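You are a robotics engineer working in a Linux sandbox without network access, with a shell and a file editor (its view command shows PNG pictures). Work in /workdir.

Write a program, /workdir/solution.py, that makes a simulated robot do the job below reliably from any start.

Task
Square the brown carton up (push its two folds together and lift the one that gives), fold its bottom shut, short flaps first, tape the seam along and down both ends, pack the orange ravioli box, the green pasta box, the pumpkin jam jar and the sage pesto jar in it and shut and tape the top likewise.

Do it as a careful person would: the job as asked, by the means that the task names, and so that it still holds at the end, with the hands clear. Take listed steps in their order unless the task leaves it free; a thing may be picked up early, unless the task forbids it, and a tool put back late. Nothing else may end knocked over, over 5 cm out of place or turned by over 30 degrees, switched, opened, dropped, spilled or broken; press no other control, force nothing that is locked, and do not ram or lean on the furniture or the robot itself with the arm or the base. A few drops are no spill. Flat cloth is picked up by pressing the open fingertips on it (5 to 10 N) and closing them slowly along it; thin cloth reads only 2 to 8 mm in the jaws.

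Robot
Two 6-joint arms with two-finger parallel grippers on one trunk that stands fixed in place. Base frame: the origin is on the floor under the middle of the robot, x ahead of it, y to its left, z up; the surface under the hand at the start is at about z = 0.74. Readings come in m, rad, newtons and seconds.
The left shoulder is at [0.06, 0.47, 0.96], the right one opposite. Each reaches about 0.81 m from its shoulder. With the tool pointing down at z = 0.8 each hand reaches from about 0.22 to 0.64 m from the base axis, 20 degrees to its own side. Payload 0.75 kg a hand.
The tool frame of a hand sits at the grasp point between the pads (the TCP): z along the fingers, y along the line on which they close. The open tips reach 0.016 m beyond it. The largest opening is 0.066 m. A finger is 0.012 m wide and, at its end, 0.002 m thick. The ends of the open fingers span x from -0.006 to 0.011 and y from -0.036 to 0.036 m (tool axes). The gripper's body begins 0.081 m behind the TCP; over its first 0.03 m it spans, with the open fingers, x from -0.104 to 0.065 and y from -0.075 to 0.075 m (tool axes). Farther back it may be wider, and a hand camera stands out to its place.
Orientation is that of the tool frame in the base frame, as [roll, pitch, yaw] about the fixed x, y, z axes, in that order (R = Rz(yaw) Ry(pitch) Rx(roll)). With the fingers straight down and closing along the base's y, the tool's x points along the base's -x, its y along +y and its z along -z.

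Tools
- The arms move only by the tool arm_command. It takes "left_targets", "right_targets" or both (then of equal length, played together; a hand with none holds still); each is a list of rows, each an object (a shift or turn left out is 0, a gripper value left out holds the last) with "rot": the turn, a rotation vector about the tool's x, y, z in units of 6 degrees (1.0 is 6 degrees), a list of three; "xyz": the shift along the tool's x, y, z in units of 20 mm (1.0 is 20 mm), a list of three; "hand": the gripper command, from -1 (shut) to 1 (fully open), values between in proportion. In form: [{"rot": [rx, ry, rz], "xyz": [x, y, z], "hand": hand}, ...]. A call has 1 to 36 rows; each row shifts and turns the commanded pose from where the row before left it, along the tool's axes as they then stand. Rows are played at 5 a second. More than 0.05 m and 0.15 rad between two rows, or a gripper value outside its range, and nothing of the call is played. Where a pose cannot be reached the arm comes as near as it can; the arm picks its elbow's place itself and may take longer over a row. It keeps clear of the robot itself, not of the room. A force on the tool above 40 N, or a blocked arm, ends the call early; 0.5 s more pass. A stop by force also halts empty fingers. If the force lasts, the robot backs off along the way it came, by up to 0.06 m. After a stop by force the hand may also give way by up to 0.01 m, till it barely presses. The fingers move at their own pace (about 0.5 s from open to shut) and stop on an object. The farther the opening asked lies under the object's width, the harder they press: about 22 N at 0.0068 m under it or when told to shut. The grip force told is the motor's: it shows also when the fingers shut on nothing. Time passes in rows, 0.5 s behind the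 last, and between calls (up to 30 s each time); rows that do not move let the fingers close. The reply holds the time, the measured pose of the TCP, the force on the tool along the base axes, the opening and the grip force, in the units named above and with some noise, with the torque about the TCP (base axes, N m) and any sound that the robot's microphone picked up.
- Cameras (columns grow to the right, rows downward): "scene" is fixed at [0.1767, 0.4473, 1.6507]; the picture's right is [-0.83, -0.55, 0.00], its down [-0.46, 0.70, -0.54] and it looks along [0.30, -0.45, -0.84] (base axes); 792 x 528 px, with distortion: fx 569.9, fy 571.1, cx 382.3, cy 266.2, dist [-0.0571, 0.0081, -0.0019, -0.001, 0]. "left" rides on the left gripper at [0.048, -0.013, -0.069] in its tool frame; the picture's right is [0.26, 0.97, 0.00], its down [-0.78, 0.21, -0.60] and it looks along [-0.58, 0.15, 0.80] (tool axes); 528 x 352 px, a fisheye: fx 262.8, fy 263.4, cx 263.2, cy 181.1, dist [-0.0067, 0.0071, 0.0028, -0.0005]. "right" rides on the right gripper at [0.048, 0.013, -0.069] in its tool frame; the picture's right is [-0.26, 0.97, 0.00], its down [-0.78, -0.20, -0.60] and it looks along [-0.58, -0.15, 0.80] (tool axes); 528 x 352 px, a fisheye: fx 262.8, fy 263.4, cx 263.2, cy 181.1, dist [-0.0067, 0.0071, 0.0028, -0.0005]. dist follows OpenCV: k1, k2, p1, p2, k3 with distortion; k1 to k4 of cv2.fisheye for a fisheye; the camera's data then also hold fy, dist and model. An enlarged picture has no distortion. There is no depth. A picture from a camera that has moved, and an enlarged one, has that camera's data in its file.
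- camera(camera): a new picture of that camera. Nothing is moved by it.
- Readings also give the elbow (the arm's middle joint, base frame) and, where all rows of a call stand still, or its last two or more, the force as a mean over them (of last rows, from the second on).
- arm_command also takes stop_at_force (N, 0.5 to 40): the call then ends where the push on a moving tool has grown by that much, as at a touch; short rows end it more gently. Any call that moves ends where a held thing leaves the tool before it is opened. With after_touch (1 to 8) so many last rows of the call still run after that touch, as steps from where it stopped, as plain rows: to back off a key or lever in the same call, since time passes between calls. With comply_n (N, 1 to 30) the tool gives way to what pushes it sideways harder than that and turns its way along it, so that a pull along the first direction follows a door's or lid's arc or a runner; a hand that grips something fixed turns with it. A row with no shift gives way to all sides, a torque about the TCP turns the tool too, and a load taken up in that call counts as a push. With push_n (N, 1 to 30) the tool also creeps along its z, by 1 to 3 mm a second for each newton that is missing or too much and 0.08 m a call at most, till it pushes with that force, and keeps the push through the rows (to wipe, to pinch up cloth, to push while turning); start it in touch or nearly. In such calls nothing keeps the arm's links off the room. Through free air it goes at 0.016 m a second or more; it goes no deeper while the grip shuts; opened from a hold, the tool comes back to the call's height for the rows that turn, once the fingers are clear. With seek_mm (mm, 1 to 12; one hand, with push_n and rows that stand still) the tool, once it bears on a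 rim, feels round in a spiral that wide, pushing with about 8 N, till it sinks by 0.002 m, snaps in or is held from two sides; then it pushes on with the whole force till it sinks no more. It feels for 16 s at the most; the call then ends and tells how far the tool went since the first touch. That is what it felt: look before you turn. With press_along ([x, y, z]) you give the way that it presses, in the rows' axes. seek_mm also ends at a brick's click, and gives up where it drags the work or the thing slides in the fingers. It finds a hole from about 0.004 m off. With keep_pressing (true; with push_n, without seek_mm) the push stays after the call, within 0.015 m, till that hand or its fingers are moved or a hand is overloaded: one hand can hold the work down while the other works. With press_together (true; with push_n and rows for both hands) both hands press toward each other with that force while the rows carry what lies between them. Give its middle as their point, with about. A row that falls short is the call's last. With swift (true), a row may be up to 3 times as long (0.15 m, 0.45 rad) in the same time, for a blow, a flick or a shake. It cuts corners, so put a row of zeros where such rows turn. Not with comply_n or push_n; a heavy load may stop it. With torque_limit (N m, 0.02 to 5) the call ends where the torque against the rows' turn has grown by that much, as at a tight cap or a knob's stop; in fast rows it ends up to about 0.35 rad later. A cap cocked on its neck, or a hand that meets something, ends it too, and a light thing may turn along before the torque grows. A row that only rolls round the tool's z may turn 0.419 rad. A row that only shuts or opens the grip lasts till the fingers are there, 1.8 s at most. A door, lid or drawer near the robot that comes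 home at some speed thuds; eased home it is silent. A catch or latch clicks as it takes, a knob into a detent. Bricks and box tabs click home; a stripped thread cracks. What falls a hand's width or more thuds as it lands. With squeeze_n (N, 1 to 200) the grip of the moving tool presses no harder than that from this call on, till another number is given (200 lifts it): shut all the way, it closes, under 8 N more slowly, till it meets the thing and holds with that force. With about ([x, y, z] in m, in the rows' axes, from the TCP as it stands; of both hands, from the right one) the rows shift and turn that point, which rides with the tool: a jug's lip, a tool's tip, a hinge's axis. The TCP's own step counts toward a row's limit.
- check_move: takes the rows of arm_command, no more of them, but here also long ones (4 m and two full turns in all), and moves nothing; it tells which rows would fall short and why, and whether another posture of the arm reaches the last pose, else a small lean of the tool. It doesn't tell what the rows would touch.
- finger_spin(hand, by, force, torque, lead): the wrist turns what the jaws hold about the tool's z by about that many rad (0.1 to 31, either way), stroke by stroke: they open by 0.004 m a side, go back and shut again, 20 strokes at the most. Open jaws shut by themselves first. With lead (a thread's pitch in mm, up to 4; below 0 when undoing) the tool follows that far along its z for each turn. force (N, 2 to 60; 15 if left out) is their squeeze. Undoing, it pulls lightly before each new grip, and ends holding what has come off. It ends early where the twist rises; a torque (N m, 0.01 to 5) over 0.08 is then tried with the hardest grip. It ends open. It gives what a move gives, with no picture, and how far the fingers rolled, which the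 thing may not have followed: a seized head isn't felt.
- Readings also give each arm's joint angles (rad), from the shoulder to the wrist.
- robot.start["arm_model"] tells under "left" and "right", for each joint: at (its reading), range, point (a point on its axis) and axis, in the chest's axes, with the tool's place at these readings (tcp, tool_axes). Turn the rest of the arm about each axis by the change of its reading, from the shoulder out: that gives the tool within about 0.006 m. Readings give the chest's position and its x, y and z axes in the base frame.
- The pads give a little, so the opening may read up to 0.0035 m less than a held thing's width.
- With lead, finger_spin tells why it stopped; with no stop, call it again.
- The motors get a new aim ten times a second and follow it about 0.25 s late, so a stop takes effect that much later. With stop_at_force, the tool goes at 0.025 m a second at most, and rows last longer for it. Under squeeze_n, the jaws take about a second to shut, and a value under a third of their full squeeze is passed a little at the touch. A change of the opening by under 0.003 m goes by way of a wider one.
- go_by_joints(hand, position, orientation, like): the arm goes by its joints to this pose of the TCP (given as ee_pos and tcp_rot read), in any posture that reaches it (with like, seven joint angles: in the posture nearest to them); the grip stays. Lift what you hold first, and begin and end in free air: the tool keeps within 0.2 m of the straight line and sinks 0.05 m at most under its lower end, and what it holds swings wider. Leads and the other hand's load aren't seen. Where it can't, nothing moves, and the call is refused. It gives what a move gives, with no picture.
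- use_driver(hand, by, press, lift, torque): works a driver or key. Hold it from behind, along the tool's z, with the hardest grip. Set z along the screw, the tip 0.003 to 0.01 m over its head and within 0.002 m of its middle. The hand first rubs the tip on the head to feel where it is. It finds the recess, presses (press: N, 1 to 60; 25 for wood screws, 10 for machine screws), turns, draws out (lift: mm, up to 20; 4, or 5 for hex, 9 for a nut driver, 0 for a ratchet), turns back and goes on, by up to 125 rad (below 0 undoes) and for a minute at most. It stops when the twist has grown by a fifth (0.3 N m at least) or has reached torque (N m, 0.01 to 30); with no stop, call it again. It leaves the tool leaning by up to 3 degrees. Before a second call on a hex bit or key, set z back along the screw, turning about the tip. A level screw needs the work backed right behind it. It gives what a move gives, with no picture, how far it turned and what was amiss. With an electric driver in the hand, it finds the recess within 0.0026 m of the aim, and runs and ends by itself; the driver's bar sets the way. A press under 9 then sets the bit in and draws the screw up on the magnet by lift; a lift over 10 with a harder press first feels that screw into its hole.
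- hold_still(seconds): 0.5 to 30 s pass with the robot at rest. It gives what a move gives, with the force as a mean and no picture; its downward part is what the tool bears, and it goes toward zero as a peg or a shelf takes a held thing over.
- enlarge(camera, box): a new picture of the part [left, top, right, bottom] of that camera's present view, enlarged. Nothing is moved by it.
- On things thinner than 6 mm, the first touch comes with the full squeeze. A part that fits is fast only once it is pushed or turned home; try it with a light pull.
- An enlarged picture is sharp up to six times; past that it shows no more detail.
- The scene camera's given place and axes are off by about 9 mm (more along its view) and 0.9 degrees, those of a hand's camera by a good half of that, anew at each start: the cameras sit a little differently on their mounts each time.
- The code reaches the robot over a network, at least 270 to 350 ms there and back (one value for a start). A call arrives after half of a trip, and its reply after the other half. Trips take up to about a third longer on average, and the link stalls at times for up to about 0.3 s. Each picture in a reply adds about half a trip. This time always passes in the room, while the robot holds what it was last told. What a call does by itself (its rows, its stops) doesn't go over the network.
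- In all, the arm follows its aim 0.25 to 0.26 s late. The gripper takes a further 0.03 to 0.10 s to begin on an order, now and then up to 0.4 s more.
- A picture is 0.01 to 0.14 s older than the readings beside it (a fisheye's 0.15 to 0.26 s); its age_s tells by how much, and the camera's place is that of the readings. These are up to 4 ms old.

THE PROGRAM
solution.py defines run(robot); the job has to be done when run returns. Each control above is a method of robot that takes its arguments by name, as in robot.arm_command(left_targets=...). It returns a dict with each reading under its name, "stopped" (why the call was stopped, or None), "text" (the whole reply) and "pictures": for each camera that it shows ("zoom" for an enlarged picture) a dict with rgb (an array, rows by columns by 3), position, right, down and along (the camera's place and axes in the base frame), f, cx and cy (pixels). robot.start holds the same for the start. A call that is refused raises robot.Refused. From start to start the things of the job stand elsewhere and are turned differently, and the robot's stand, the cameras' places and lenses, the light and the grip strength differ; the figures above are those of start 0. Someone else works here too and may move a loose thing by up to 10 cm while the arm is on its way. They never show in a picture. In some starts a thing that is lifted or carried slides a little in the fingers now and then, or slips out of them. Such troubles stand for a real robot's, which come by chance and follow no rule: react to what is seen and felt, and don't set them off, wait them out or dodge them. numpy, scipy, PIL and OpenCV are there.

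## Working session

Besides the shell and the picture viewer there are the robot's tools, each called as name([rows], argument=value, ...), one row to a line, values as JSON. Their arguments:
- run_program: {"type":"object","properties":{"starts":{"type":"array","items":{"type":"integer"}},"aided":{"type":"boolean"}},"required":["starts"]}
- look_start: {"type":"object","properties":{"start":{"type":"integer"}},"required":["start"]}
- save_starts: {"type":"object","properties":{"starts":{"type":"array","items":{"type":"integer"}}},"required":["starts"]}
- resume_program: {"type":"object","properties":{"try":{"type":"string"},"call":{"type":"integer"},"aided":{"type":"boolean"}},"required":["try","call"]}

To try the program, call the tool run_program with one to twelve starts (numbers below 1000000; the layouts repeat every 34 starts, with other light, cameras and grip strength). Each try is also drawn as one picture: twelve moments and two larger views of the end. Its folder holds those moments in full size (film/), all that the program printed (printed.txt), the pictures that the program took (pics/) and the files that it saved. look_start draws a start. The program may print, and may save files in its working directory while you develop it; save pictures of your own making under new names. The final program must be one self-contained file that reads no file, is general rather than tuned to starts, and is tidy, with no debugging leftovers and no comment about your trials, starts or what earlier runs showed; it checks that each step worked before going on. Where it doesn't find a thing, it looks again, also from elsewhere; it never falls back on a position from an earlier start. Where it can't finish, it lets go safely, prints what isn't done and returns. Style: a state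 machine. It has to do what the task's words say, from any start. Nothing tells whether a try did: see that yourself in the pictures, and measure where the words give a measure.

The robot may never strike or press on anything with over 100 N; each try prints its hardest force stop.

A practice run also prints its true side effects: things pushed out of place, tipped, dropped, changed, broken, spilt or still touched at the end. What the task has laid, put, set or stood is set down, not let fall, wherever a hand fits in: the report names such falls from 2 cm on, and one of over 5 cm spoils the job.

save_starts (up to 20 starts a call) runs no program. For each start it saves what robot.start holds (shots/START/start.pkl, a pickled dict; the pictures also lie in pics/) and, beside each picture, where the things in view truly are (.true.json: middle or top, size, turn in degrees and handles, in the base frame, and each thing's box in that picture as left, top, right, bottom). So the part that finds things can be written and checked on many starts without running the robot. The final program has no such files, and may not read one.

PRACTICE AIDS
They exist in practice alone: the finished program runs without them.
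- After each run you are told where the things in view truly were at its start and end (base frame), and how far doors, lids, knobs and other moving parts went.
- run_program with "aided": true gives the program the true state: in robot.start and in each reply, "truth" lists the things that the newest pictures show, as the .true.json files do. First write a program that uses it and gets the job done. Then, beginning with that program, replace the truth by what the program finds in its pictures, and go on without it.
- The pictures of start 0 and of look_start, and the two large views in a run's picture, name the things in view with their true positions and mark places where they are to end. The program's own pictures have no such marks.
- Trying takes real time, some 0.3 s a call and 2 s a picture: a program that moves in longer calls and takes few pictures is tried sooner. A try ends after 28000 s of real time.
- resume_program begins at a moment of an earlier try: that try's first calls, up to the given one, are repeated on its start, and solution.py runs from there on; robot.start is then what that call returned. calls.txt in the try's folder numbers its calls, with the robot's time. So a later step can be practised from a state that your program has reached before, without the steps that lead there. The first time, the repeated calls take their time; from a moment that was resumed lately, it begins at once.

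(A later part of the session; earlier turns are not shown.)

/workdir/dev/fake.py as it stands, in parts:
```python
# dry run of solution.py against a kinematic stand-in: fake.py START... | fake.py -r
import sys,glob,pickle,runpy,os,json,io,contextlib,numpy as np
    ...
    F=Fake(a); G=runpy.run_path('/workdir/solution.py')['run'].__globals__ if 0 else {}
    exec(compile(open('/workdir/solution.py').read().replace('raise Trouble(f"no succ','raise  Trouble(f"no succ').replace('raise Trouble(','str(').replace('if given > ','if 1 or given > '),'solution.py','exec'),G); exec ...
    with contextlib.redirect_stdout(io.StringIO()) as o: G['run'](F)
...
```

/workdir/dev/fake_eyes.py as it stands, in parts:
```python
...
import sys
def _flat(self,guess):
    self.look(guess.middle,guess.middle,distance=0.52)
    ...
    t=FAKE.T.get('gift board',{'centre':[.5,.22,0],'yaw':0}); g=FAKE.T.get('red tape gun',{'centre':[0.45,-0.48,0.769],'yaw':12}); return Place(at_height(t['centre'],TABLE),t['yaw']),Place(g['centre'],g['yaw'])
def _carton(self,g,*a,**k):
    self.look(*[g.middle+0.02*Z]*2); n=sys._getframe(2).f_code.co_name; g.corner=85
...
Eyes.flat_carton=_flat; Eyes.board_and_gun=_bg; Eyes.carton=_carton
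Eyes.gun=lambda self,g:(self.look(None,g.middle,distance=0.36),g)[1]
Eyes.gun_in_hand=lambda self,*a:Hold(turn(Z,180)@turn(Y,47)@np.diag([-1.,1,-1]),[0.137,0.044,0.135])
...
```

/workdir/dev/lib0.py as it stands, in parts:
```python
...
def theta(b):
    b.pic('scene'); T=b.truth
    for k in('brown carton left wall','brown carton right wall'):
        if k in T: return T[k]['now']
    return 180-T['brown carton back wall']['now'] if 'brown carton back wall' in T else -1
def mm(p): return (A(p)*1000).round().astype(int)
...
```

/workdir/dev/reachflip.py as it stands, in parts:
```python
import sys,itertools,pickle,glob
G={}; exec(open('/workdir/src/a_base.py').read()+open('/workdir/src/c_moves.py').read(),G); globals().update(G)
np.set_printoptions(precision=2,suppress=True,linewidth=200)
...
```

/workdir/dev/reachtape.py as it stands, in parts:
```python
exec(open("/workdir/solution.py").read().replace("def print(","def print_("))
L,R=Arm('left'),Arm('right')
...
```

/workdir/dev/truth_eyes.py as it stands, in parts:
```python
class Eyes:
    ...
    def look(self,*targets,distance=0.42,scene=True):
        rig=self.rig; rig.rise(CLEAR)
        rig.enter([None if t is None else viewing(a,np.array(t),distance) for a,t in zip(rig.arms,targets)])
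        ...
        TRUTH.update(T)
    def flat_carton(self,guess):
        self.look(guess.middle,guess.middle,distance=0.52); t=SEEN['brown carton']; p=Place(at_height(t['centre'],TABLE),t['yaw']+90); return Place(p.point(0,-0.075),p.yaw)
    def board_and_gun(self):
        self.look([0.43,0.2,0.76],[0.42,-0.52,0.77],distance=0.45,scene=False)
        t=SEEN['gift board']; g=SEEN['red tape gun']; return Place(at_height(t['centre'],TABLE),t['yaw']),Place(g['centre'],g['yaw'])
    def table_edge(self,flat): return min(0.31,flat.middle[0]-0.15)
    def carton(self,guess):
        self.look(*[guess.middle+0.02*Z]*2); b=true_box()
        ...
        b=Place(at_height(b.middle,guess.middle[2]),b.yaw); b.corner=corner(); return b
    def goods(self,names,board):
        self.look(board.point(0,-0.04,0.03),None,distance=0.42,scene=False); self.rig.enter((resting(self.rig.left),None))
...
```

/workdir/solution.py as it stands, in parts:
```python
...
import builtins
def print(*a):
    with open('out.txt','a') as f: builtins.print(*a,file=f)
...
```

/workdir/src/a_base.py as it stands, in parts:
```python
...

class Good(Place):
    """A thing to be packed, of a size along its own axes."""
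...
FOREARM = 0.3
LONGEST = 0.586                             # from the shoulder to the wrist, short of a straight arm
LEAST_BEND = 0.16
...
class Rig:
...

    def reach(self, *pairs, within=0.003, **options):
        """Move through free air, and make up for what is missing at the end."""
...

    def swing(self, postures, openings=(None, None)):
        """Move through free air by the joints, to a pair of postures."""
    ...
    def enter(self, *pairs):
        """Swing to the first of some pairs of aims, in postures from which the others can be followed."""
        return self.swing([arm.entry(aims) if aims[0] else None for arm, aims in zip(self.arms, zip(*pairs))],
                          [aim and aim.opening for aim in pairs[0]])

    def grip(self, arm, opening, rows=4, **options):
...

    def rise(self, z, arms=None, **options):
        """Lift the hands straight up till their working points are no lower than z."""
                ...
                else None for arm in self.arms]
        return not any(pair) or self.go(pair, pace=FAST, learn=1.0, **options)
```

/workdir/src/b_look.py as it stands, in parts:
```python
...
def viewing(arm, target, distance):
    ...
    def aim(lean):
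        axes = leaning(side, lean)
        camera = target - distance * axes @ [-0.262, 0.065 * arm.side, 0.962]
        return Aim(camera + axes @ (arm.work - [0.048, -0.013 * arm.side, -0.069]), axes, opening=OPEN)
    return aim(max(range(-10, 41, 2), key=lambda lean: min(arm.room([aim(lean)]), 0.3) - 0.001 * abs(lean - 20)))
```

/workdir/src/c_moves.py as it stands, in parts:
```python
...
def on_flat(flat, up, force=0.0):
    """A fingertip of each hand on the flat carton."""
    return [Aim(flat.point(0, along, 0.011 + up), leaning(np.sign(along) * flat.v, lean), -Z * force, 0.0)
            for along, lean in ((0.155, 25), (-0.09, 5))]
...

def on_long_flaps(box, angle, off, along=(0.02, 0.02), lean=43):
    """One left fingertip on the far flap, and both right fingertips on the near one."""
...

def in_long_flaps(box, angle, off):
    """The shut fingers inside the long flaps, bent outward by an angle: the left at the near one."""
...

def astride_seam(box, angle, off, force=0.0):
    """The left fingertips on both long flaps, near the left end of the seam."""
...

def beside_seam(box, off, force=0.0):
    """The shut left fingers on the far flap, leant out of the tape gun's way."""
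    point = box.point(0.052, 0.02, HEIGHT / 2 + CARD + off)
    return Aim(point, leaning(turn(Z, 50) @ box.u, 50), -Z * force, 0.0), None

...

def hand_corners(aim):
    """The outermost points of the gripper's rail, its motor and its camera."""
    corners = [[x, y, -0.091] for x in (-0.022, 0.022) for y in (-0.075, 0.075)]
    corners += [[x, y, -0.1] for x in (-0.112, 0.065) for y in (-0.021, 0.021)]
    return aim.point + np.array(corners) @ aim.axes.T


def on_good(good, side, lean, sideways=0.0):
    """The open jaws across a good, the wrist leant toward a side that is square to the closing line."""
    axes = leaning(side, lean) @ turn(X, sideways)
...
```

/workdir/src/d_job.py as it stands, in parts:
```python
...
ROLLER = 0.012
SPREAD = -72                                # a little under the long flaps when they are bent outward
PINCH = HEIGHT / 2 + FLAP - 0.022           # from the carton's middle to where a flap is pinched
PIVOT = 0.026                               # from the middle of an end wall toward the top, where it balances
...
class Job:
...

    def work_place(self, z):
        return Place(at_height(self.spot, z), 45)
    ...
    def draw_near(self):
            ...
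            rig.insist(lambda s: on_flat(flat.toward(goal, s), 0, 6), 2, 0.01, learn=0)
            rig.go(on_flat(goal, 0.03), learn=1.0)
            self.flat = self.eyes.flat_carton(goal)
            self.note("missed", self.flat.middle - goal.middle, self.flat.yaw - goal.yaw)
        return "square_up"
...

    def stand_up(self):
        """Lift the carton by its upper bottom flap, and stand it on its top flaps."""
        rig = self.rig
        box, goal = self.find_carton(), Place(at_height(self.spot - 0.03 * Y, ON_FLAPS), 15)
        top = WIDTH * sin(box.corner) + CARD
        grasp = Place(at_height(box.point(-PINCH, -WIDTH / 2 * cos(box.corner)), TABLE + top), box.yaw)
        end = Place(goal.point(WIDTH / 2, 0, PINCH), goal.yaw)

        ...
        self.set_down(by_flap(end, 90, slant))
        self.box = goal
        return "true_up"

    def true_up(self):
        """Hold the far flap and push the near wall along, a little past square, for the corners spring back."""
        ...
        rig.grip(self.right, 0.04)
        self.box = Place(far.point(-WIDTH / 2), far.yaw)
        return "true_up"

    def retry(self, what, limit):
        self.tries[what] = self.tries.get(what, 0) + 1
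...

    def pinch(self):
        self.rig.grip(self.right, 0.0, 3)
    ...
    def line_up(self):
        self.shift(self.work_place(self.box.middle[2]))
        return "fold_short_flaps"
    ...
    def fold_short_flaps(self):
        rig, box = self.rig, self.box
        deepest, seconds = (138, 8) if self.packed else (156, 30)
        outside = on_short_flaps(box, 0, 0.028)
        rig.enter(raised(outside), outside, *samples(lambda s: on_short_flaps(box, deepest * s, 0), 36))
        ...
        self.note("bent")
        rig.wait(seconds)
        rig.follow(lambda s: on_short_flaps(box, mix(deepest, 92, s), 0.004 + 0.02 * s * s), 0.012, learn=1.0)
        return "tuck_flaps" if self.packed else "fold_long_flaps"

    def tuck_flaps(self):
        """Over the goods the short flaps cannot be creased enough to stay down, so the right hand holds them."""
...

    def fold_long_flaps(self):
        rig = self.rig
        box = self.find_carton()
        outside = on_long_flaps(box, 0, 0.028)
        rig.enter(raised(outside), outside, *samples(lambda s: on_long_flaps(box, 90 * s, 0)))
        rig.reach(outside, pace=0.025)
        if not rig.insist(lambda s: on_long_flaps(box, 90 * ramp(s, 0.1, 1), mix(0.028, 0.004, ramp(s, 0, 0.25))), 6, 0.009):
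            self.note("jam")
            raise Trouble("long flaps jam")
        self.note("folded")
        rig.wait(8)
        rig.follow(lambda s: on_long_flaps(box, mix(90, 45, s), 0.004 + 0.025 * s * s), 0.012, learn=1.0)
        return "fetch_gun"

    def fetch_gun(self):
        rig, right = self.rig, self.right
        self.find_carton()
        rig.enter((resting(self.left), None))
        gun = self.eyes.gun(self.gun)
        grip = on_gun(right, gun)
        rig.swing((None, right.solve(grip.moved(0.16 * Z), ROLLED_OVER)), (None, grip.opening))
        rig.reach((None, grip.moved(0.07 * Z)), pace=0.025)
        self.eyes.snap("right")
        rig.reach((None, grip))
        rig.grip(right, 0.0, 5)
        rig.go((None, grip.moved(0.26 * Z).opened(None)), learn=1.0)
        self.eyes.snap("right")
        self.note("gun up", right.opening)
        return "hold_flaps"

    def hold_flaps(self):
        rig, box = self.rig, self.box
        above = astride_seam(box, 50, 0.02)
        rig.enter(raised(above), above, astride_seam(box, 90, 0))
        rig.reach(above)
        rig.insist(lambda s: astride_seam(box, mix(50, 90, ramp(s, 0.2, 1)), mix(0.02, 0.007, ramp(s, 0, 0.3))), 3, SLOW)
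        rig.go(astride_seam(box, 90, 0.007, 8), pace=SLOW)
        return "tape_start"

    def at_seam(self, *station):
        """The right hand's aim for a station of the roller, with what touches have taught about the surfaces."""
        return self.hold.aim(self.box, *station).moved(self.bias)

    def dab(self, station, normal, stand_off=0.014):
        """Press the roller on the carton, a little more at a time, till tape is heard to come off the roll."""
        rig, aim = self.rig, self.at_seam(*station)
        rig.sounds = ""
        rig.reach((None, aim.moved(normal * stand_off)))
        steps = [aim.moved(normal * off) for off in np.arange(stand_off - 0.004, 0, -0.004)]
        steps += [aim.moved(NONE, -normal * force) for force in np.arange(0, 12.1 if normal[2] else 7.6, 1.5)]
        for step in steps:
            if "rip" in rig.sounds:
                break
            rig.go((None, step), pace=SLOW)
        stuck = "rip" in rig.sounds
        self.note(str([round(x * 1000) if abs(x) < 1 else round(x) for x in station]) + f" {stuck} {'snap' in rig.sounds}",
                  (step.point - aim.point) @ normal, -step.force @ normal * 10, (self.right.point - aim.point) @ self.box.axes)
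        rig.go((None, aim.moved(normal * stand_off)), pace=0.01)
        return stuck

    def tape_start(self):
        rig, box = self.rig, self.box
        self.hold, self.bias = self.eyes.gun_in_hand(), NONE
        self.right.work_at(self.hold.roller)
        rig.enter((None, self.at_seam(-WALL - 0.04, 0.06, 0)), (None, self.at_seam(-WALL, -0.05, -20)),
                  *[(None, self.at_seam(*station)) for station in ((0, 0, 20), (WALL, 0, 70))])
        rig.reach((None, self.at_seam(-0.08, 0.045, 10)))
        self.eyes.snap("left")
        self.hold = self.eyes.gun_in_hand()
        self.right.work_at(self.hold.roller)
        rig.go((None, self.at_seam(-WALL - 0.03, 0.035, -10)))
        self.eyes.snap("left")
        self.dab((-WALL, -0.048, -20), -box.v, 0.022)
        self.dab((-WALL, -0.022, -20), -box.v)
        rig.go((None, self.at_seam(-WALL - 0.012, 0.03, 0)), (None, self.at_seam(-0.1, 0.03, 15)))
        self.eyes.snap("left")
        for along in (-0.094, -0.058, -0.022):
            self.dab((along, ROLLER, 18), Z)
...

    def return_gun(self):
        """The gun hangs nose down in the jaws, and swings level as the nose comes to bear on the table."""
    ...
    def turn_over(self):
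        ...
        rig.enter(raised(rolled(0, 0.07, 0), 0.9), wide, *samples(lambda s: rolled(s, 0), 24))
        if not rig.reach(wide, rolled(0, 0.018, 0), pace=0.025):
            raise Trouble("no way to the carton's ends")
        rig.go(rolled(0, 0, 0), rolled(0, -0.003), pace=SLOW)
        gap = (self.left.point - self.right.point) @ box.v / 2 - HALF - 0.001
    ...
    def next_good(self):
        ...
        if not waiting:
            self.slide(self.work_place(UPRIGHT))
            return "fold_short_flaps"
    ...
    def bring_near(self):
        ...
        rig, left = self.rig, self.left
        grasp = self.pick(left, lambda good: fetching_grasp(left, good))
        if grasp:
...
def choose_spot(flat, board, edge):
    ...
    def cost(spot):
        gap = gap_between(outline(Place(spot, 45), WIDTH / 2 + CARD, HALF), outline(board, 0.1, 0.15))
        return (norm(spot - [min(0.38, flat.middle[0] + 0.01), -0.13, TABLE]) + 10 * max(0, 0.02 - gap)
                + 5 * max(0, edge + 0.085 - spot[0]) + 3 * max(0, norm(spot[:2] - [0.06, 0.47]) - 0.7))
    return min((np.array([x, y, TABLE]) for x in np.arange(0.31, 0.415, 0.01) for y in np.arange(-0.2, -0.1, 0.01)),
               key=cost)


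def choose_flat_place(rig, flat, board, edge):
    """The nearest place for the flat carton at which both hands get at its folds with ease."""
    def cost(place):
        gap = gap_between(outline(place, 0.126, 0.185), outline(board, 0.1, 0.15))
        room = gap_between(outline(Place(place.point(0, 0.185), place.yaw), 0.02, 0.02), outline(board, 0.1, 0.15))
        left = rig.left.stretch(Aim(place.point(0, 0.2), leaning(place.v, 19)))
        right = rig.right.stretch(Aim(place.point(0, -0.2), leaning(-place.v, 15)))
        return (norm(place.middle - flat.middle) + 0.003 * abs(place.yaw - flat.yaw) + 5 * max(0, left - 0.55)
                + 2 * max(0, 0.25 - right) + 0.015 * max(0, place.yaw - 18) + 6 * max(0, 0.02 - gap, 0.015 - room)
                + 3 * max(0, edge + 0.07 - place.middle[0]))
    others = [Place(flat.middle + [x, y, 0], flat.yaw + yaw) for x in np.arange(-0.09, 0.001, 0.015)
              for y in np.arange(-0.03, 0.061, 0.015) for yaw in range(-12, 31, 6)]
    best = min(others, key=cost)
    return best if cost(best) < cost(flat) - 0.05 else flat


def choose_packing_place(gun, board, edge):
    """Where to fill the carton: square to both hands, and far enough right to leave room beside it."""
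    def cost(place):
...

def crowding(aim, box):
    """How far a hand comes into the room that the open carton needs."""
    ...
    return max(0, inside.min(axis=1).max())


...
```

View /workdir/tmp/a.png

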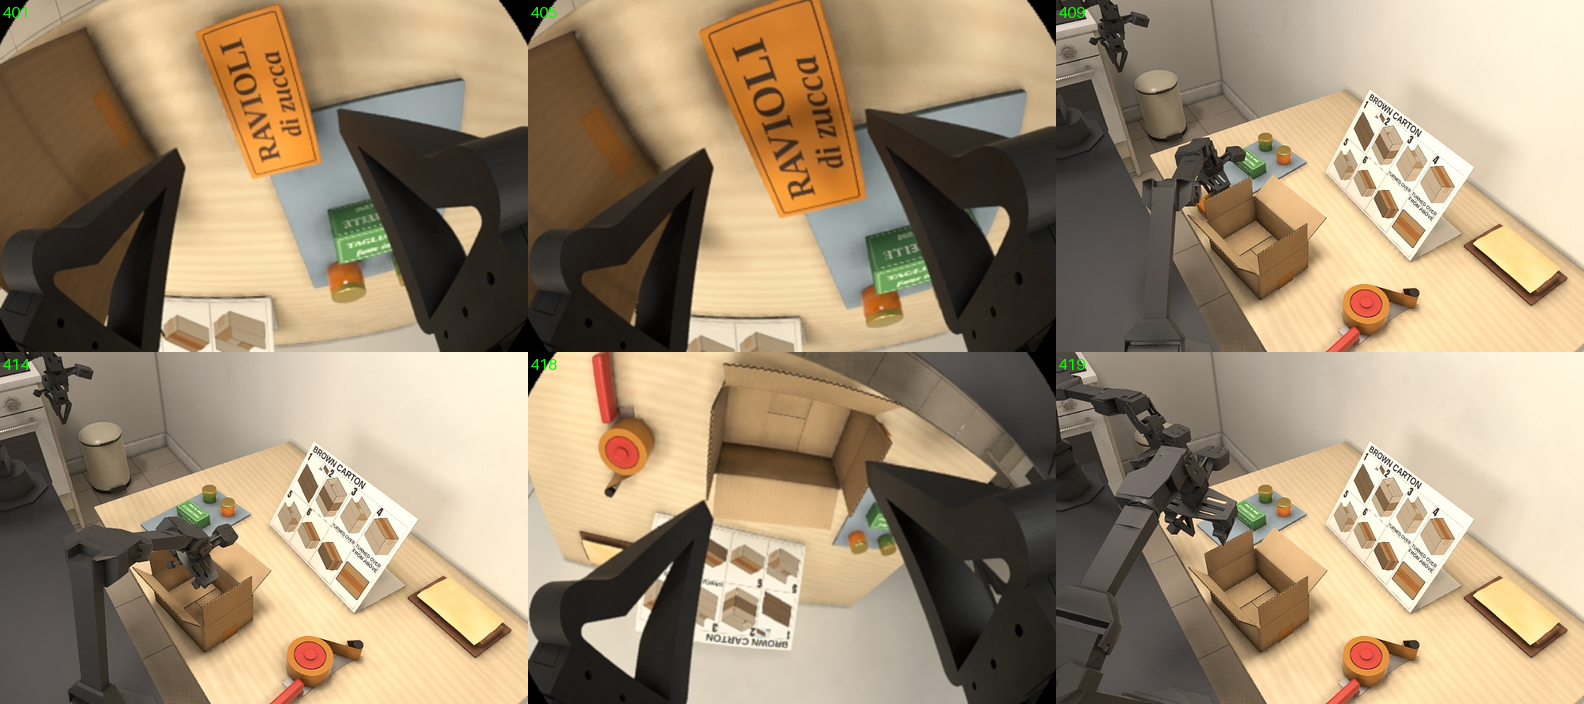

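```bash
cd /workdir && cp -r src tmp/src_053 && python3 - <<'E'
def sub(s,a,b,new):
    i=s.index(a); j=s.index(b,i); return s[:i]+new+s[j:]
p='src/a_base.py'; s=open(p).read()
s=s.replace('''class Good(Place):''','''class Carton(Place):
    """The carton: v runs along its seam. A flap's angle is 0 when it stands up and 90 when it is shut.

    Its stance is the height of its middle: LYING, ON_FLAPS or UPRIGHT. Its corner is 2 when it is flat and 90 when it
    is square. The flaps are the upper ones, in the order near, far, left, right.
    """

    def __init__(self, place, stance, corner=90.0, flaps=(0, 0, 0, 0)):
        super().__init__(at_height(place.middle, stance), place.yaw)
        self.stance, self.corner, self.flaps = stance, corner, np.array(flaps, float)

    def at(self, place):
        return Carton(place, self.stance, self.corner, self.flaps)


class Good(Place):''')
s=s.replace('LONGEST = 0.586 ','LONGEST = 0.58  ')
s=sub(s,'    def reach(self','    def swing','''    def travel(self, *pairs, **options):
        """Move through free air. A stop may be a false reading, a second one is not."""
        if not (self.go(*pairs, **options) or self.go(pairs[-1], **{**options, "pace": SLOW})):
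            raise Trouble("something is in a hand's way")

    def reach(self, *pairs, within=0.003, **options):
        """Move through free air, and make up for what is missing at the end."""
        self.travel(*pairs, learn=1.0, **options)
        for _ in range(2):
            if any(aim and norm(arm.point - aim.point) > within for arm, aim in zip(self.arms, pairs[-1])):
                self.travel(pairs[-1], learn=0.7)

    def bear(self, pair, force, depth=0.024):
        """Lower the hands from a pair of aims till each reads an upward force; False if one finds nothing."""
        pair = [aim and aim.moved(NONE, aim.force + Z * (5.5 - force)) for aim in pair]
        for _ in np.arange(0, depth, 0.003):
            self.go(pair, pace=SLOW)
            pair = [aim.moved(-0.003 * Z, aim.force) if aim and arm.force[2] < force else None
                    for arm, aim in zip(self.arms, pair)]
            if not any(pair):
                return True
        return False

''')
s=s.replace('''        return self.swing([arm.entry(aims) if aims[0] else None for arm, aims in zip(self.arms, zip(*pairs))],
                          [aim and aim.opening for aim in pairs[0]])
''','''        postures = [arm.entry(aims) if aims[0] else None for arm, aims in zip(self.arms, zip(*pairs))]
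        if not any(self.swing(postures, [aim and aim.opening for aim in pairs[0]]) for _ in range(2)):
            raise Trouble("something is in an arm's way")
''')
s=s.replace('''        return not any(pair) or self.go(pair, pace=FAST, learn=1.0, **options)''','''        if any(pair):
            self.travel(pair, pace=FAST, learn=1.0)''').replace('def rise(self, z, arms=None, **options)','def rise(self, z, arms=None)')
open(p,'w').write(s)

p='src/b_look.py'; s=open(p).read()
s=s.replace('[-0.262, 0.065 * arm.side, 0.962]','[-0.33, 0.08 * arm.side, 0.94]').replace('abs(lean - 20)','abs(lean - 15)')
open(p,'w').write(s)

p='src/c_moves.py'; s=open(p).read()
s=s.replace('''    return [Aim(flat.point(0, along, 0.011 + up), leaning''','''    return [Aim(at_height(flat.point(0, along), TABLE + 0.011 + up), leaning''')
s=sub(s,'def on_long_flaps','def in_long_flaps','''def on_far_flap(box, angle, off):
    """The nearer fingertip of the open left hand on the far flap."""
    hinge = box.point(WIDTH / 2 + 0.034, 0.06 + 0.015 * ramp(angle, 60, 90), HEIGHT / 2)
    point = on_flap(hinge, -box.u, angle, mix(0.06, 0.05, ramp(angle, 30, 90)), off)
    return Aim(point, leaning(box.v, 36), opening=OPEN), None


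def on_near_flap(box, angle, off):
    """Both right fingertips on the near flap."""
    point = on_flap(box.point(-WIDTH / 2, 0, HEIGHT / 2), box.u, angle, mix(0.06, 0.05, ramp(angle, 30, 90)), off)
    return None, Aim(point, leaning(-box.u, mix(12, 24, ramp(angle, 0, 60))), opening=0.04)


def between_short_flaps(box, up, opening):
    """The right fingers in the gap between the short flaps' ends, clear of both long flaps."""
    return Aim(box.point(-0.024, 0, HEIGHT / 2 + up), leaning(-box.u, 10), opening=opening)


''')
s=sub(s,'def astride_seam','def beside_seam','''def astride_seam(box, angle, off):
    """The left fingertips across the left end of the seam, the farther one on the far flap."""
    opening = mix(OPEN, 0.052, ramp(angle, 50, 90))
    point = on_flap(box.point(WIDTH / 2 - opening / 2, 0.08, HEIGHT / 2), -box.u, angle, 0.048, off)
    return Aim(point, leaning(box.v, 42), opening=opening), None


''')
s=s.replace('def beside_seam(box, off, force=0.0)','def beside_seam(box, off)').replace("50), -Z * force, 0.0), None","50), opening=0.0), None")
s=sub(s,'def hand_corners','def on_good','''def hand_corners(aim):
    """The outermost points of the fingers, the gripper's rail, its motor and its camera."""
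    corners = [[x, y, -0.091] for x in (-0.022, 0.022) for y in (-0.075, 0.075)]
    corners += [[x, y, -0.1] for x in (-0.112, 0.065) for y in (-0.021, 0.021)]
    corners += [[0, side * y, z] for side in (-1, 1) for y, z in ((0.036, 0), (0.05, -0.05))]
    return aim.point + np.array(corners) @ aim.axes.T


''')
open(p,'w').write(s)

p='src/d_job.py'; s=open(p).read()
s=sub(s,'    def work_place','    def stand_up','''    def work_place(self):
        return Place(at_height(self.spot, self.box.stance), WORK_YAW)

    def retry(self, what, limit):
        self.tries[what] = self.tries.get(what, 0) + 1
        if self.tries[what] > limit:
            raise Trouble(f"no success with: {what}")

    # Squaring the carton up

    def survey(self):
        self.box = Carton(Place([0.4, -0.2, 0], 0), LYING, 2)
        self.find_carton()
        self.board, self.gun = self.eyes.board_and_gun()
        self.edge = self.eyes.table_edge(self.box)
        self.spot = choose_spot(self.box, self.board, self.edge)
        return "draw_near"

    def draw_near(self):
        """Slide the flat carton to where both hands reach its folds with ease."""
        rig, flat = self.rig, self.box
        goal = choose_flat_place(rig, flat, self.board, self.edge)
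        self.note("goal", goal.middle - flat.middle, goal.yaw - flat.yaw)
        if not flat.near(goal, 0.005, 1):
            above = on_flat(flat, 0.02)
            rig.enter(raised(above, 0.92), above, on_flat(goal, 0))
            rig.reach(above, pace=0.025)
            rig.bear(on_flat(flat, 0), 9)
            ups = [arm.point[2] - aim.point[2] for arm, aim in zip(rig.arms, on_flat(flat, 0))]
            rig.insist(lambda s: [aim.moved(Z * up, -6 * Z) for aim, up in zip(on_flat(flat.toward(goal, s), 0), ups)],
                       2, 0.01, learn=0)
            rig.go(on_flat(goal, 0.03), learn=1.0)
            self.box = flat.at(goal)
            self.find_carton()
        return "square_up"

    def square_up(self):
        """The left hand is the stop; the right one pushes its fold toward it, and both bend the corners far over."""
        rig, box = self.rig, self.box
        self.retry("squaring up", 4)
        fold = at_height(box.point(0, (LENGTH + WIDTH * cos(box.corner)) / 2), TABLE)
        left, right = on_folds(fold, box.v, box.corner, 0, 0)
        beside = Aim(fold + 0.016 * box.v + 0.014 * Z, left.axes, opening=0.04), right.moved(-0.014 * box.v)
        beside = raised(beside, TABLE + 0.014)
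        rig.enter(raised(beside, 0.92), beside)
        rig.reach(lifted(beside, 0.025), pace=0.025)
        self.eyes.glance()
        rig.reach(beside)
        if box.corner < 12:
            fold, angle = self.crack(beside)
        else:
            rig.bear((beside[0].moved(-0.012 * Z), None), 8.5)
            fold, angle = self.left.point, box.corner
        if angle is None or not self.crease(fold, angle):
            rig.go([arm.aim.moved(0.03 * arm.side * box.v + 0.01 * Z) for arm in rig.arms], pace=SLOW)
        self.find_carton()
        return "stand_up" if self.box.corner > 65 else "square_up"

    def crack(self, beside):
        """Push the flat carton's folds together and lift the right one; the left fold, and the angle it gave by."""
        rig, v = self.rig, self.box.v
        rig.bear(lifted(beside, -0.012), 8.5)
        left, right = (Aim(arm.point, aim.axes) for arm, aim in zip(rig.arms, beside))
        floor = right.point[2]
        rig.go((left.moved(NONE, -5 * Z), right.moved(0.0025 * Z)), pace=SLOW)
        right = right.moved(v * ((left.point - right.point) @ v - 0.378) + 0.0025 * Z)
        rig.go((None, right.moved(-0.008 * v)), pace=SLOW, learn=0.7)
        rig.go((None, right.moved(NONE, 5 * v)), pace=SLOW, learn=0.5)
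        rig.bear((None, right.moved(-0.002 * Z, 5 * v)), 7)
        self.note("planted", self.right.point[2] - floor, (self.left.point - self.right.point) @ v)
        if self.right.point[2] > floor + 0.006:
            return None, None
        right = Aim(at_height(right.point, self.right.point[2] + 0.001), right.axes)
        rig.go((left.moved(NONE, -9 * v - 6 * Z), right.moved(NONE, 14 * v)), pace=SLOW)
        push = np.clip(14 + 0.9 * (21 + self.right.force @ v), 10, 28)
        rig.go((None, right.moved(NONE, push * v)), pace=SLOW)
        self.note("span", push, self.left.point - left.point, self.right.point - right.point, self.left.force, self.right.force)
        span = (self.left.point - self.right.point) @ v
        right = right.moved(v * ((self.right.point - right.point) @ v))

        def lifting(height, force):
            aim = right.moved(Z * height + v * (span - np.sqrt(span ** 2 - height ** 2)))
            return aim.moved(NONE, force * unit(left.point - aim.point))
        rig.go(*[(None, lifting(height, push)) for height in (0.03, 0.06, 0.09)], pace=0.004)
        for more in range(1, 5):
            given = span - norm(self.left.point - self.right.point)
            self.note("given", given, self.right.point[2] - floor, self.left.force, self.right.force)
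            if given > 0.012 + 0.002 * more:
                return at_height(self.left.point, left.point[2] + 0.001), 40 + 3 * more
            if more == 4 or not rig.go((left.moved(NONE, -(9 + 3 * more) * v - 6 * Z),
                                        lifting(0.09 + 0.005 * more, push + 5 * more)), pace=0.004):
                break
        rig.go(*[(left, lifting(*step)) for step in ((0.05, 12), (0.005, 10), (0.005, -10))], pace=SLOW)
        return None, None

    def crease(self, fold, angle):
        """Bend the corners far past square and keep them there, so that they spring back to about square."""
        rig, v = self.rig, self.box.v

        def opening(s):
            now = mix(angle, 138, s)
            return on_folds(fold, v, now, 53 * ramp(now, 50, 138), 3)
        if not (rig.go(opening(0), pace=SLOW) and rig.follow(lambda s: opening(0.55 * s), 0.012)
                and rig.insist(lambda s: opening(0.55 + 0.45 * s), 2, 0.012, learn=0.5)):
            return False
        self.note("deep", norm(self.left.point - self.right.point))
        rig.wait(100)
        rig.insist(lambda s: on_folds(fold, v, mix(138, 101, s), mix(53, 12, s), 2 * (1 - s)), 2, 0.01, learn=0.7)
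        rig.go((self.left.aim.moved(0.018 * v - 0.004 * Z), None), pace=0.004)
        rig.go((self.left.aim.moved(0.02 * v + 0.03 * Z), self.right.aim.moved(-0.03 * v)), pace=SLOW)
        rig.go((self.left.aim.moved(0.02 * v + 0.04 * Z), self.right.aim.moved(-0.02 * v + 0.04 * Z)), learn=1.0)
        self.box = Carton(Place(fold - v * (HALF + 0.02), self.box.yaw), LYING, 78)
        return True

''')
s=s.replace('''        rig = self.rig
        box, goal = self.find_carton(), Place''','''        rig = self.rig
        box, goal = self.box, Place''')
s=s.replace('''        self.box = goal
        return "true_up"''','''        self.box = Carton(goal, ON_FLAPS, box.corner)
        return "true_up"''')
s=s.replace("self.box = Place(far.point(-WIDTH / 2), far.yaw)","self.box = Carton(Place(far.point(-WIDTH / 2), far.yaw), ON_FLAPS, 94)")
i=s.index('    def retry',s.index('def true_up')); j=s.index('    def pinch'); s=s[:i]+s[j:]
s=s.replace('''        self.box = goal
        self.find_carton()''','''        self.box = box.at(goal)
        self.find_carton()''')
s=s.replace('self.work_place(self.box.middle[2])','self.work_place()').replace('self.work_place(UPRIGHT)','self.work_place()')
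s=s.replace('''        deepest, seconds = (138, 8) if self.packed else (156, 30)
''','''        deepest = 140
''').replace('rig.wait(seconds)','rig.wait(10)').replace('''        return "tuck_flaps" if self.packed else "fold_long_flaps"''','''        box.flaps[2:] = 80
        return "fold_long_flaps"''')
s=sub(s,'    def tuck_flaps','    def fetch_gun','''    def fold_long_flaps(self):
        """The short flaps spring up and would jam the long ones, so the right hand holds them down at first."""
        rig = self.rig
        box = self.find_carton()
        if box.flaps[2:].min() < 68:
            self.retry("short flaps", 2)
            return "fold_short_flaps"

        def outside(hand, angle, side):
            return [aim and aim.moved(side * 0.04 * ramp(-angle, 5, 55) * box.u) for aim in hand(box, angle - 15, 0.018)]

        def fold(hand, angle):
            def path(s):
                now = mix(angle - 15, 90, s)
                return hand(box, now, mix(0.018, 0.004, ramp(now, angle, 35)))
            if not (rig.go(path(0), pace=0.009) and rig.insist(path, 6, 0.009) and rig.bear(path(1), 12)):
                raise Trouble("a long flap jams")
        start = outside(on_far_flap, min(0, box.flaps[1]), 1)[0], between_short_flaps(box, 0.035, 0.03)
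        rig.enter(raised(start), start, (on_far_flap(box, 90, 0)[0], start[1]))
        rig.reach(start, pace=0.025)
        rig.go((None, between_short_flaps(box, -0.008, 0.03)), pace=SLOW, learn=1.0)
        rig.grip(self.right, OPEN)
        rig.go((None, between_short_flaps(box, -0.022, OPEN)), pace=0.004, learn=0.5)
        self.note("held", self.right.opening)
        fold(on_far_flap, min(0, box.flaps[1]))
        self.note("far", self.left.point - on_far_flap(box, 90, 0.004)[0].point)
        rig.grip(self.right, 0.03)
        rig.go((None, between_short_flaps(box, 0.11, 0.03)), learn=1.0)
        near = outside(on_near_flap, min(0, box.flaps[0]), -1)
        rig.reach(raised(near, self.right.aim.point[2]), near, pace=0.025)
        fold(on_near_flap, min(0, box.flaps[0]))
        self.note("near", self.right.point - on_near_flap(box, 90, 0.004)[1].point)
        return "hold_flaps"

    def hold_flaps(self):
        """The left hand takes over both long flaps, so that the right one is free for the tape gun."""
        rig, box = self.rig, self.box
        rig.follow(lambda s: on_far_flap(box, mix(90, 40, s), 0.004 + 0.02 * s * s), 0.012, learn=1.0)
        above = astride_seam(box, 45, 0.015)
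        rig.reach(lifted((self.left.aim, None), 0.025), lifted(above, 0.03), above)
        self.note("above")
        rig.insist(lambda s: astride_seam(box, mix(45, 90, s), mix(0.015, 0.007, ramp(s, 0, 0.3))), 3, SLOW)
        rig.bear(astride_seam(box, 90, 0.007), 14)
        rig.go((None, self.right.aim.moved(0.04 * Z)), pace=0.01, learn=1.0)
        box.flaps[:] = 90
        self.box = self.eyes.carton(box, [self.right])
        if self.box.flaps[:2].min() < 78:
            raise Trouble("the long flaps are not shut")
        return "fetch_gun"

''')
s=s.replace('''        self.find_carton()
        rig.enter((resting(self.left), None))
        gun = self.eyes.gun(self.gun)
''','''        gun = self.eyes.gun(self.gun)
''')
s=sub(s,'''        return "hold_flaps"

    def hold_flaps(self):
        rig, box = self.rig, self.box
        above = astride_seam(box, 50''','    def return_gun','''        return "tape_start"

    def at_seam(self, along, up, rake):
        """The right hand's aim for a station of the roller. The gun sags in the jaws as it is raked."""
        return self.hold.aim(self.box, along, up, rake).moved(self.box.v * 0.006 * ramp(rake, -20, 18) + Z * 0.013 * ramp(rake, 18, 55))

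    def dabs(self, stations, normal, stand_off):
        """Press the roller on one face at each station till tape is heard to come off the roll; how often it did."""
        rig, reached, count = self.rig, stand_off - 0.004, 0
        most = 0.014 if normal[2] else 0.012
        for station in stations:
            aim = self.at_seam(*station)
            heard = rig.sounds.count("rip")
            rig.reach((None, aim.moved(normal * stand_off)), within=0.005)
            for off in np.arange(min(reached + 0.002, stand_off - 0.004), -most, -0.003):
                if rig.sounds.count("rip") > heard:
                    break
                rig.go((None, aim.moved(normal * max(off, 0), normal * 800 * min(off, 0))), pace=SLOW)
            stuck = rig.sounds.count("rip") > heard
            self.note(str([round(x * 1000) if abs(x) < 1 else round(x) for x in station]) + f" {int(stuck)}{'SNAP' * rig.sounds.count('snap')}", off)
            if stuck:
                count, reached = count + 1, off + 0.003
            stand_off = min(stand_off, max(reached, 0) + 0.016)
            rig.go((None, aim.moved(normal * stand_off)), pace=0.01)
        return count

    def tape_start(self):
        rig, box = self.rig, self.box
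        self.hold = self.eyes.gun_in_hand()
        self.right.work_at(self.hold.roller)
        rig.enter(*[(None, self.at_seam(*station)) for station in (
            (-WALL - 0.04, 0.07, 0), (-WALL, -0.05, -38), (0, 0, 18), (WALL, 0, 55))])
        rig.reach((None, self.at_seam(-0.07, 0.045, 10)))
        self.eyes.snap("left")
        self.hold = self.eyes.gun_in_hand()
        self.right.work_at(self.hold.roller)
        rig.travel((None, self.at_seam(-WALL - 0.03, 0.035, -20)))
        self.eyes.snap("left")
        rig.sounds = ""
        if not self.dabs([(-WALL, up, -38) for up in (-0.048, -0.028, -0.008)], -box.v, 0.028):
            raise Trouble("no tape sticks to the first end wall")
        rig.travel((None, self.at_seam(-WALL - 0.012, 0.03, -15)), (None, self.at_seam(-0.1, 0.033, 15)))
        self.eyes.snap("left")
        if self.dabs([(along, ROLLER, 18) for along in (-0.098, -0.072, -0.046, -0.02)], Z, 0.02) < 3:
            raise Trouble("no tape sticks to the flaps")
        self.eyes.snap("left")
        return "hold_beside"

    def hold_beside(self):
        rig, box = self.rig, self.box
        rig.go((self.left.aim.moved(0.05 * Z), None), pace=0.012, learn=1.0)
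        rig.reach(beside_seam(box, 0.05), beside_seam(box, 0.015))
        rig.bear(beside_seam(box, 0.004), 16)
        return "tape_end"

    def tape_end(self):
        rig = self.rig
        self.dabs([(along, ROLLER, 18) for along in (0.014, 0.048, 0.076, 0.096, 0.112)], Z, 0.018)
        self.eyes.snap("left")
        rig.travel((None, self.at_seam(WALL + 0.028, 0.025, 50)))
        self.dabs([(WALL, up, 55) for up in (-0.004, -0.026, -0.048)], self.box.v, 0.028)
        return "cut"

    def cut(self):
        self.rig.travel(*[(None, self.at_seam(*station)) for station in (
            (WALL + 0.03, -0.04, 52), (WALL + 0.035, 0.03, 35), (WALL + 0.035, 0.11, 20))])
        self.note("cut")
        return "return_gun"

''')
s=s.replace('''        self.find_carton()
        return "turn_over" if self.box.middle[2] > 0.83 else None''','''        self.find_carton()
        return "turn_over" if self.box.stance == ON_FLAPS else None''')
s=s.replace('''        self.box = goal
        return "spread_flaps"''','''        self.box = Carton(goal, UPRIGHT)
        return "spread_flaps"''')
s=s.replace('''        if not rig.reach(wide, rolled(0, 0.018, 0), pace=0.025):
            raise Trouble("no way to the carton's ends")
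''','''        rig.reach(wide, rolled(0, 0.018, 0), pace=0.025)
''')
s=s.replace('''learn=1.0)
        self.find_carton()
        return "next_good"''','''learn=1.0)
        box.flaps[:2] = -55
        return "next_good"''')
s=s.replace("SPREAD = -72                                # a little under the long flaps when they are bent outward\n","WORK_YAW = 48                               # the carton's heading while it is shut and taped\n")
s=s.replace("outline(Place(spot, 45)","outline(Place(spot, WORK_YAW)").replace("min(0.38, flat.middle[0] + 0.01)","np.clip(flat.middle[0] + 0.03, 0.35, 0.385)").replace("np.arange(0.31, 0.415, 0.01)","np.arange(0.335, 0.42, 0.01)")
s=sub(s,'def choose_flat_place','def choose_packing_place','''def choose_flat_place(rig, flat, board, edge):
    """The nearest place for the flat carton at which both hands get at its folds, and it can rise past the robot."""
    def cost(place):
        corners = outline(place, 0.126, 0.185)
        gap = gap_between(corners, outline(board, 0.1, 0.15))
        room = gap_between(outline(Place(place.point(0, 0.185), place.yaw), 0.02, 0.02), outline(board, 0.1, 0.15))
        left = rig.left.stretch(Aim(at_height(place.point(0, 0.2), TABLE), leaning(place.v, 19)))
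        right = rig.right.stretch(Aim(at_height(place.point(0, -0.2), TABLE), leaning(-place.v, 15)))
        return (norm(place.middle - flat.middle) + 0.002 * abs(place.yaw - flat.yaw) + 5 * max(0, left - 0.545)
                + 2 * max(0, 0.3 - right) + 0.015 * max(0, place.yaw - 18) + 6 * max(0, 0.02 - gap, 0.015 - room)
                + 3 * max(0, edge + 0.07 - place.middle[0]) + 6 * max(0, 0.19 - corners[:, 0].min()))
    others = [Place(flat.middle + [x, y, 0], flat.yaw + yaw) for x in np.arange(-0.09, 0.061, 0.015)
              for y in np.arange(-0.03, 0.121, 0.015) for yaw in range(-24, 31, 6)]
    best = min(others, key=cost)
    return best if cost(best) < cost(flat) - 0.04 else flat


''')
s=sub(s,'def crowding','def grip_sides','''def crowding(aim, box):
    """How far a hand comes into the room that the open carton needs."""
    points = box.local(hand_corners(aim))
    across = WIDTH / 2 + 0.02 + FLAP * (points[:, 2] > 0)
    inside = np.minimum(across - np.abs(points[:, 0]), HALF + 0.02 - np.abs(points[:, 1]))
    return max(0, inside.max())


''')
s=sub(s,'def fetching_grasp','def choose_relay','''def fetching_grasp(arm, good, box):
    """What speaks against a hand's fetching a good, and its grasp: as upright as its reach and the carton allow."""
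    def cost(option):
        side, lean, sideways = option
        aim = on_good(good, *option)
        return (max(0, arm.stretch(aim) - 0.575) + 2 * crowding(aim, box) + 0.00005 * lean + 0.0003 * abs(sideways)
                + 0.00004 * sideways ** 2 - 0.002 * side @ unit(arm.shoulder - good.middle))
    best = min(((side, lean, sideways) for side in grip_sides(arm, good) for lean in range(0, 41, 5)
                for sideways in range(-28, 29, 4)), key=cost)
    return cost(best), on_good(good, *best)


''')
s=s.replace("fetching_grasp(left, good))","fetching_grasp(left, good, self.box)[1])").replace("rig.left.stretch(release) - 0.58)","rig.left.stretch(release) - 0.575)").replace("arm.stretch(aim) - 0.6)","arm.stretch(aim) - 0.59)").replace("(goal, -Y, 0)) - 0.575)","(goal, -Y, 0)) - 0.565)")
s=s.replace("key=cost)\n    return cost(best), best","key=cost)\n    return cost(best), best")
open(p,'w').write(s)

p='dev/truth_eyes.py'; s=open(p).read()
s=sub(s,'    def flat_carton','    def board_and_gun','''    def glance(self):
        self.snap('left'); self.snap('right')
''')
s=sub(s,'    def carton(self','    def goods','''    def carton(self,guess,arms=None):
        flat=guess.corner<40; t=at_height(guess.middle,TABLE) if flat else guess.middle+0.02*Z
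        self.look(*[t if a in (arms or self.rig.arms) else None for a in self.rig.arms],distance=0.52 if flat else 0.42); b=true_box()
        if b is None: raise Trouble('carton unseen')
        if abs(b.middle[2]-(guess.stance if guess.stance!=LYING else TABLE+0.004+0.075*sin(corner())))>0.015: raise Trouble('carton height')
        c=Carton(b,guess.stance,corner(),guess.flaps)
        for n,x in TRUTH.items():
            if 'flap' in n and guess.stance!=LYING and x['pivot'][2]>guess.stance:
                l=c.local(np.array(x['pivot'])); c.flaps[(0 if l[0]<0 else 1) if 'front' in n or 'back' in n else (2 if l[1]>0 else 3)]=x['now']
        print('   carton',mm(b.middle),round(b.yaw),'off',mm(c.middle-guess.middle)[:2],round(b.yaw-guess.yaw),round(c.corner),c.flaps.round().astype(int))
        return c
''')
s=s.replace("rig=self.rig; rig.rise(CLEAR)","rig=self.rig; rig.rise(CLEAR,[a for a,t in zip(rig.arms,targets) if t is not None])")
open(p,'w').write(s)
p='dev/fake_eyes.py'; s=open(p).read()
s=sub(s,'def _flat','def _bg','')
s=sub(s,'def _carton','Eyes.gun=','''def _carton(self,g,arms=None):
    self.look(*[g.middle+0.02*Z if a in (arms or self.rig.arms) else None for a in self.rig.arms]); n=sys._getframe(2).f_code.co_name
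    if n=='survey':
        t=FAKE.T['brown carton left wall']; b=FAKE.T['brown carton back wall']; v=unit(level(np.array(t['centre'])-b['centre'])); return Carton(Place(np.array(t['centre'])-0.11*v,heading(v)-90),LYING,2)
    if n=='true_up': g.corner=90 if hasattr(self,'k') else 80; self.k=1
    return g
Eyes.board_and_gun=_bg; Eyes.carton=_carton
Rig.bear=lambda self,pair,*a:self.go(pair)
''')
open(p,'w').write(s)
E
./mk -t && timeout 100 python3 dev/fake.py 30 23 5
cat > tmp/t.py <<'E'
exec(open("solution.py").read().replace("def print(","def print_("))
import json
class Rg: left,right=Arm('left'),Arm('right')
for s in range(34):
    T={t['name']:t for t in json.load(open(f'shots/{s}/pics/000_scene.true.json'))['things']}
    t=T['brown carton left wall']; b=T['brown carton back wall']; v=unit(level(np.array(t['centre'])-b['centre'])); f=Carton(Place(np.array(t['centre'])-0.11*v,heading(v)-90),LYING,2)
    if 'gift board' not in T: continue
    B=Place(T['gift board']['centre'],T['gift board']['yaw']); e=min(0.31,f.middle[0]-0.15); g=choose_flat_place(Rg,f,B,e)
    print(s,mm(f.middle)[:2],round(f.yaw),'->',mm(g.middle)[:2],round(g.yaw),'cx',mm(outline(g,.126,.185)[:,0].min()),'L',mm(Rg.left.stretch(Aim(at_height(g.point(0,.2),TABLE),leaning(g.v,19)))),'spot',mm(choose_spot(f,B,e))[:2],end=' || ' if s%2==0 else '\n')
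E
timeout 500 python3 tmp/t.py
```

```text
FAKE 30 left flip 360 [ 0.84  0.5   1.86 -1.07 -0.63  2.3 ]
FAKE 30 left flip 370 [ 1.17  0.31  1.2  -0.02  1.18  0.05]
FAKE 30 done 1572 s 815 calls == return_gun done [939] 1572s  lw=2 | [ 413 -166  746] -34 
FAKE 23 left flip 362 [ 0.84  0.5   1.86 -1.07 -0.63  2.3 ]
FAKE 23 left flip 372 [ 1.17  0.31  1.2  -0.02  1.18  0.05]
FAKE 23 done 1589 s 821 calls == return_gun done [945] 1589s  lw=2 | [ 355 -335  746] 18 t
FAKE 5 left flip 357 [ 0.84  0.5   1.86 -1.07 -0.63  2.3 ]
FAKE 5 left flip 367 [ 1.17  0.31  1.2  -0.02  1.18  0.05]
FAKE 5 done 1569 s 812 calls == return_gun done [936] 1569s  lw=2 | [ 316 -190  746] -17 
0 [ 490 -212] -7 -> [ 475 -197] 11 cx 315 L 542 spot [ 395 -130] || 1 [ 360 -235] 15 -> [ 360 -235] 15 cx 190 L 500 spot [ 365 -160]
2 [ 475 -185] 0 -> [ 475 -185] 6 cx 330 L 547 spot [ 395 -130] || 3 [ 380 -127] -16 -> [ 380 -127] -4 cx 241 L 471 spot [ 385 -130]
5 [ 316 -190] -17 -> [ 346 -190] 7 cx 198 L 467 spot [ 345 -130]
6 [ 380 -194] -14 -> [ 380 -194] -2 cx 248 L 513 spot [ 385 -130] || 7 [ 425 -135] 0 -> [ 425 -135] 0 cx 299 L 496 spot [ 385 -130]
8 [ 473 -229] -3 -> [ 443 -214] 9 cx 289 L 538 spot [ 395 -130] || 9 [ 416 -147] -13 -> [ 416 -147] -13 cx 252 L 546 spot [ 385 -130]
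10 [ 304 -243] -14 -> [ 334 -258] 4 cx 196 L 525 spot [ 345 -140] || 11 [ 425 -235] 0 -> [ 425 -235] 12 cx 263 L 538 spot [ 385 -130]
12 [ 336 -174] 8 -> [ 336 -174] 8 cx 186 L 446 spot [ 365 -130] || 13 [ 416 -127] 8 -> [ 416 -127] 8 cx 264 L 457 spot [ 385 -130]
14 [ 393 -100] 19 -> [ 393 -100] 19 cx 215 L 400 spot [ 385 -130] || 15 [483 -93] 19 -> [483 -93] 19 cx 303 L 455 spot [ 395 -130]
16 [ 480 -164] -4 -> [ 465 -164] 2 cx 333 L 538 spot [ 395 -130] || 17 [ 478 -183] 3 -> [ 478 -183] 9 cx 326 L 540 spot [ 395 -130]
18 [ 477 -134] 14 -> [ 477 -134] 14 cx 311 L 491 spot [ 395 -130] || 19 [ 411 -281] -25 -> [ 336 -281] 5 cx 194 L 544 spot [ 365 -140]
20 [ 414 -213] 17 -> [ 414 -213] 17 cx 238 L 506 spot [ 385 -130] || 21 [ 383 -212] 7 -> [ 383 -212] 7 cx 237 L 507 spot [ 385 -130]
22 [ 433 -232] -5 -> [ 433 -232] 13 cx 268 L 538 spot [ 385 -130] || 23 [ 355 -334] 19 -> [ 370 -274] 19 cx 192 L 537 spot [ 385 -130]
24 [ 490 -200] 30 -> [ 475 -215] 18 cx 299 L 542 spot [ 395 -130] || 25 [ 384 -173] -12 -> [ 384 -188] -6 cx 239 L 525 spot [ 385 -130]
26 [ 353 -214] 7 -> [ 353 -214] 7 cx 206 L 492 spot [ 385 -130] || 27 [ 397 -186] -5 -> [ 397 -186] -5 cx 255 L 530 spot [ 385 -130]
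28 [ 403 -203] 3 -> [ 403 -203] 3 cx 266 L 519 spot [ 385 -140] || 30 [ 413 -167] -34 -> [ 413 -167] -10 cx 258 L 544 spot [ 385 -130] || 31 [ 336 -240] 2 -> [ 336 -240] 2 cx 202 L 513 spot [ 365 -130]
32 [ 438 -232] -19 -> [ 438 -232] 11 cx 279 L 546 spot [ 375 -160] || 33 [ 406 -225] -12 -> [ 406 -225] 0 cx 279 L 547 spot [ 385 -130]
```

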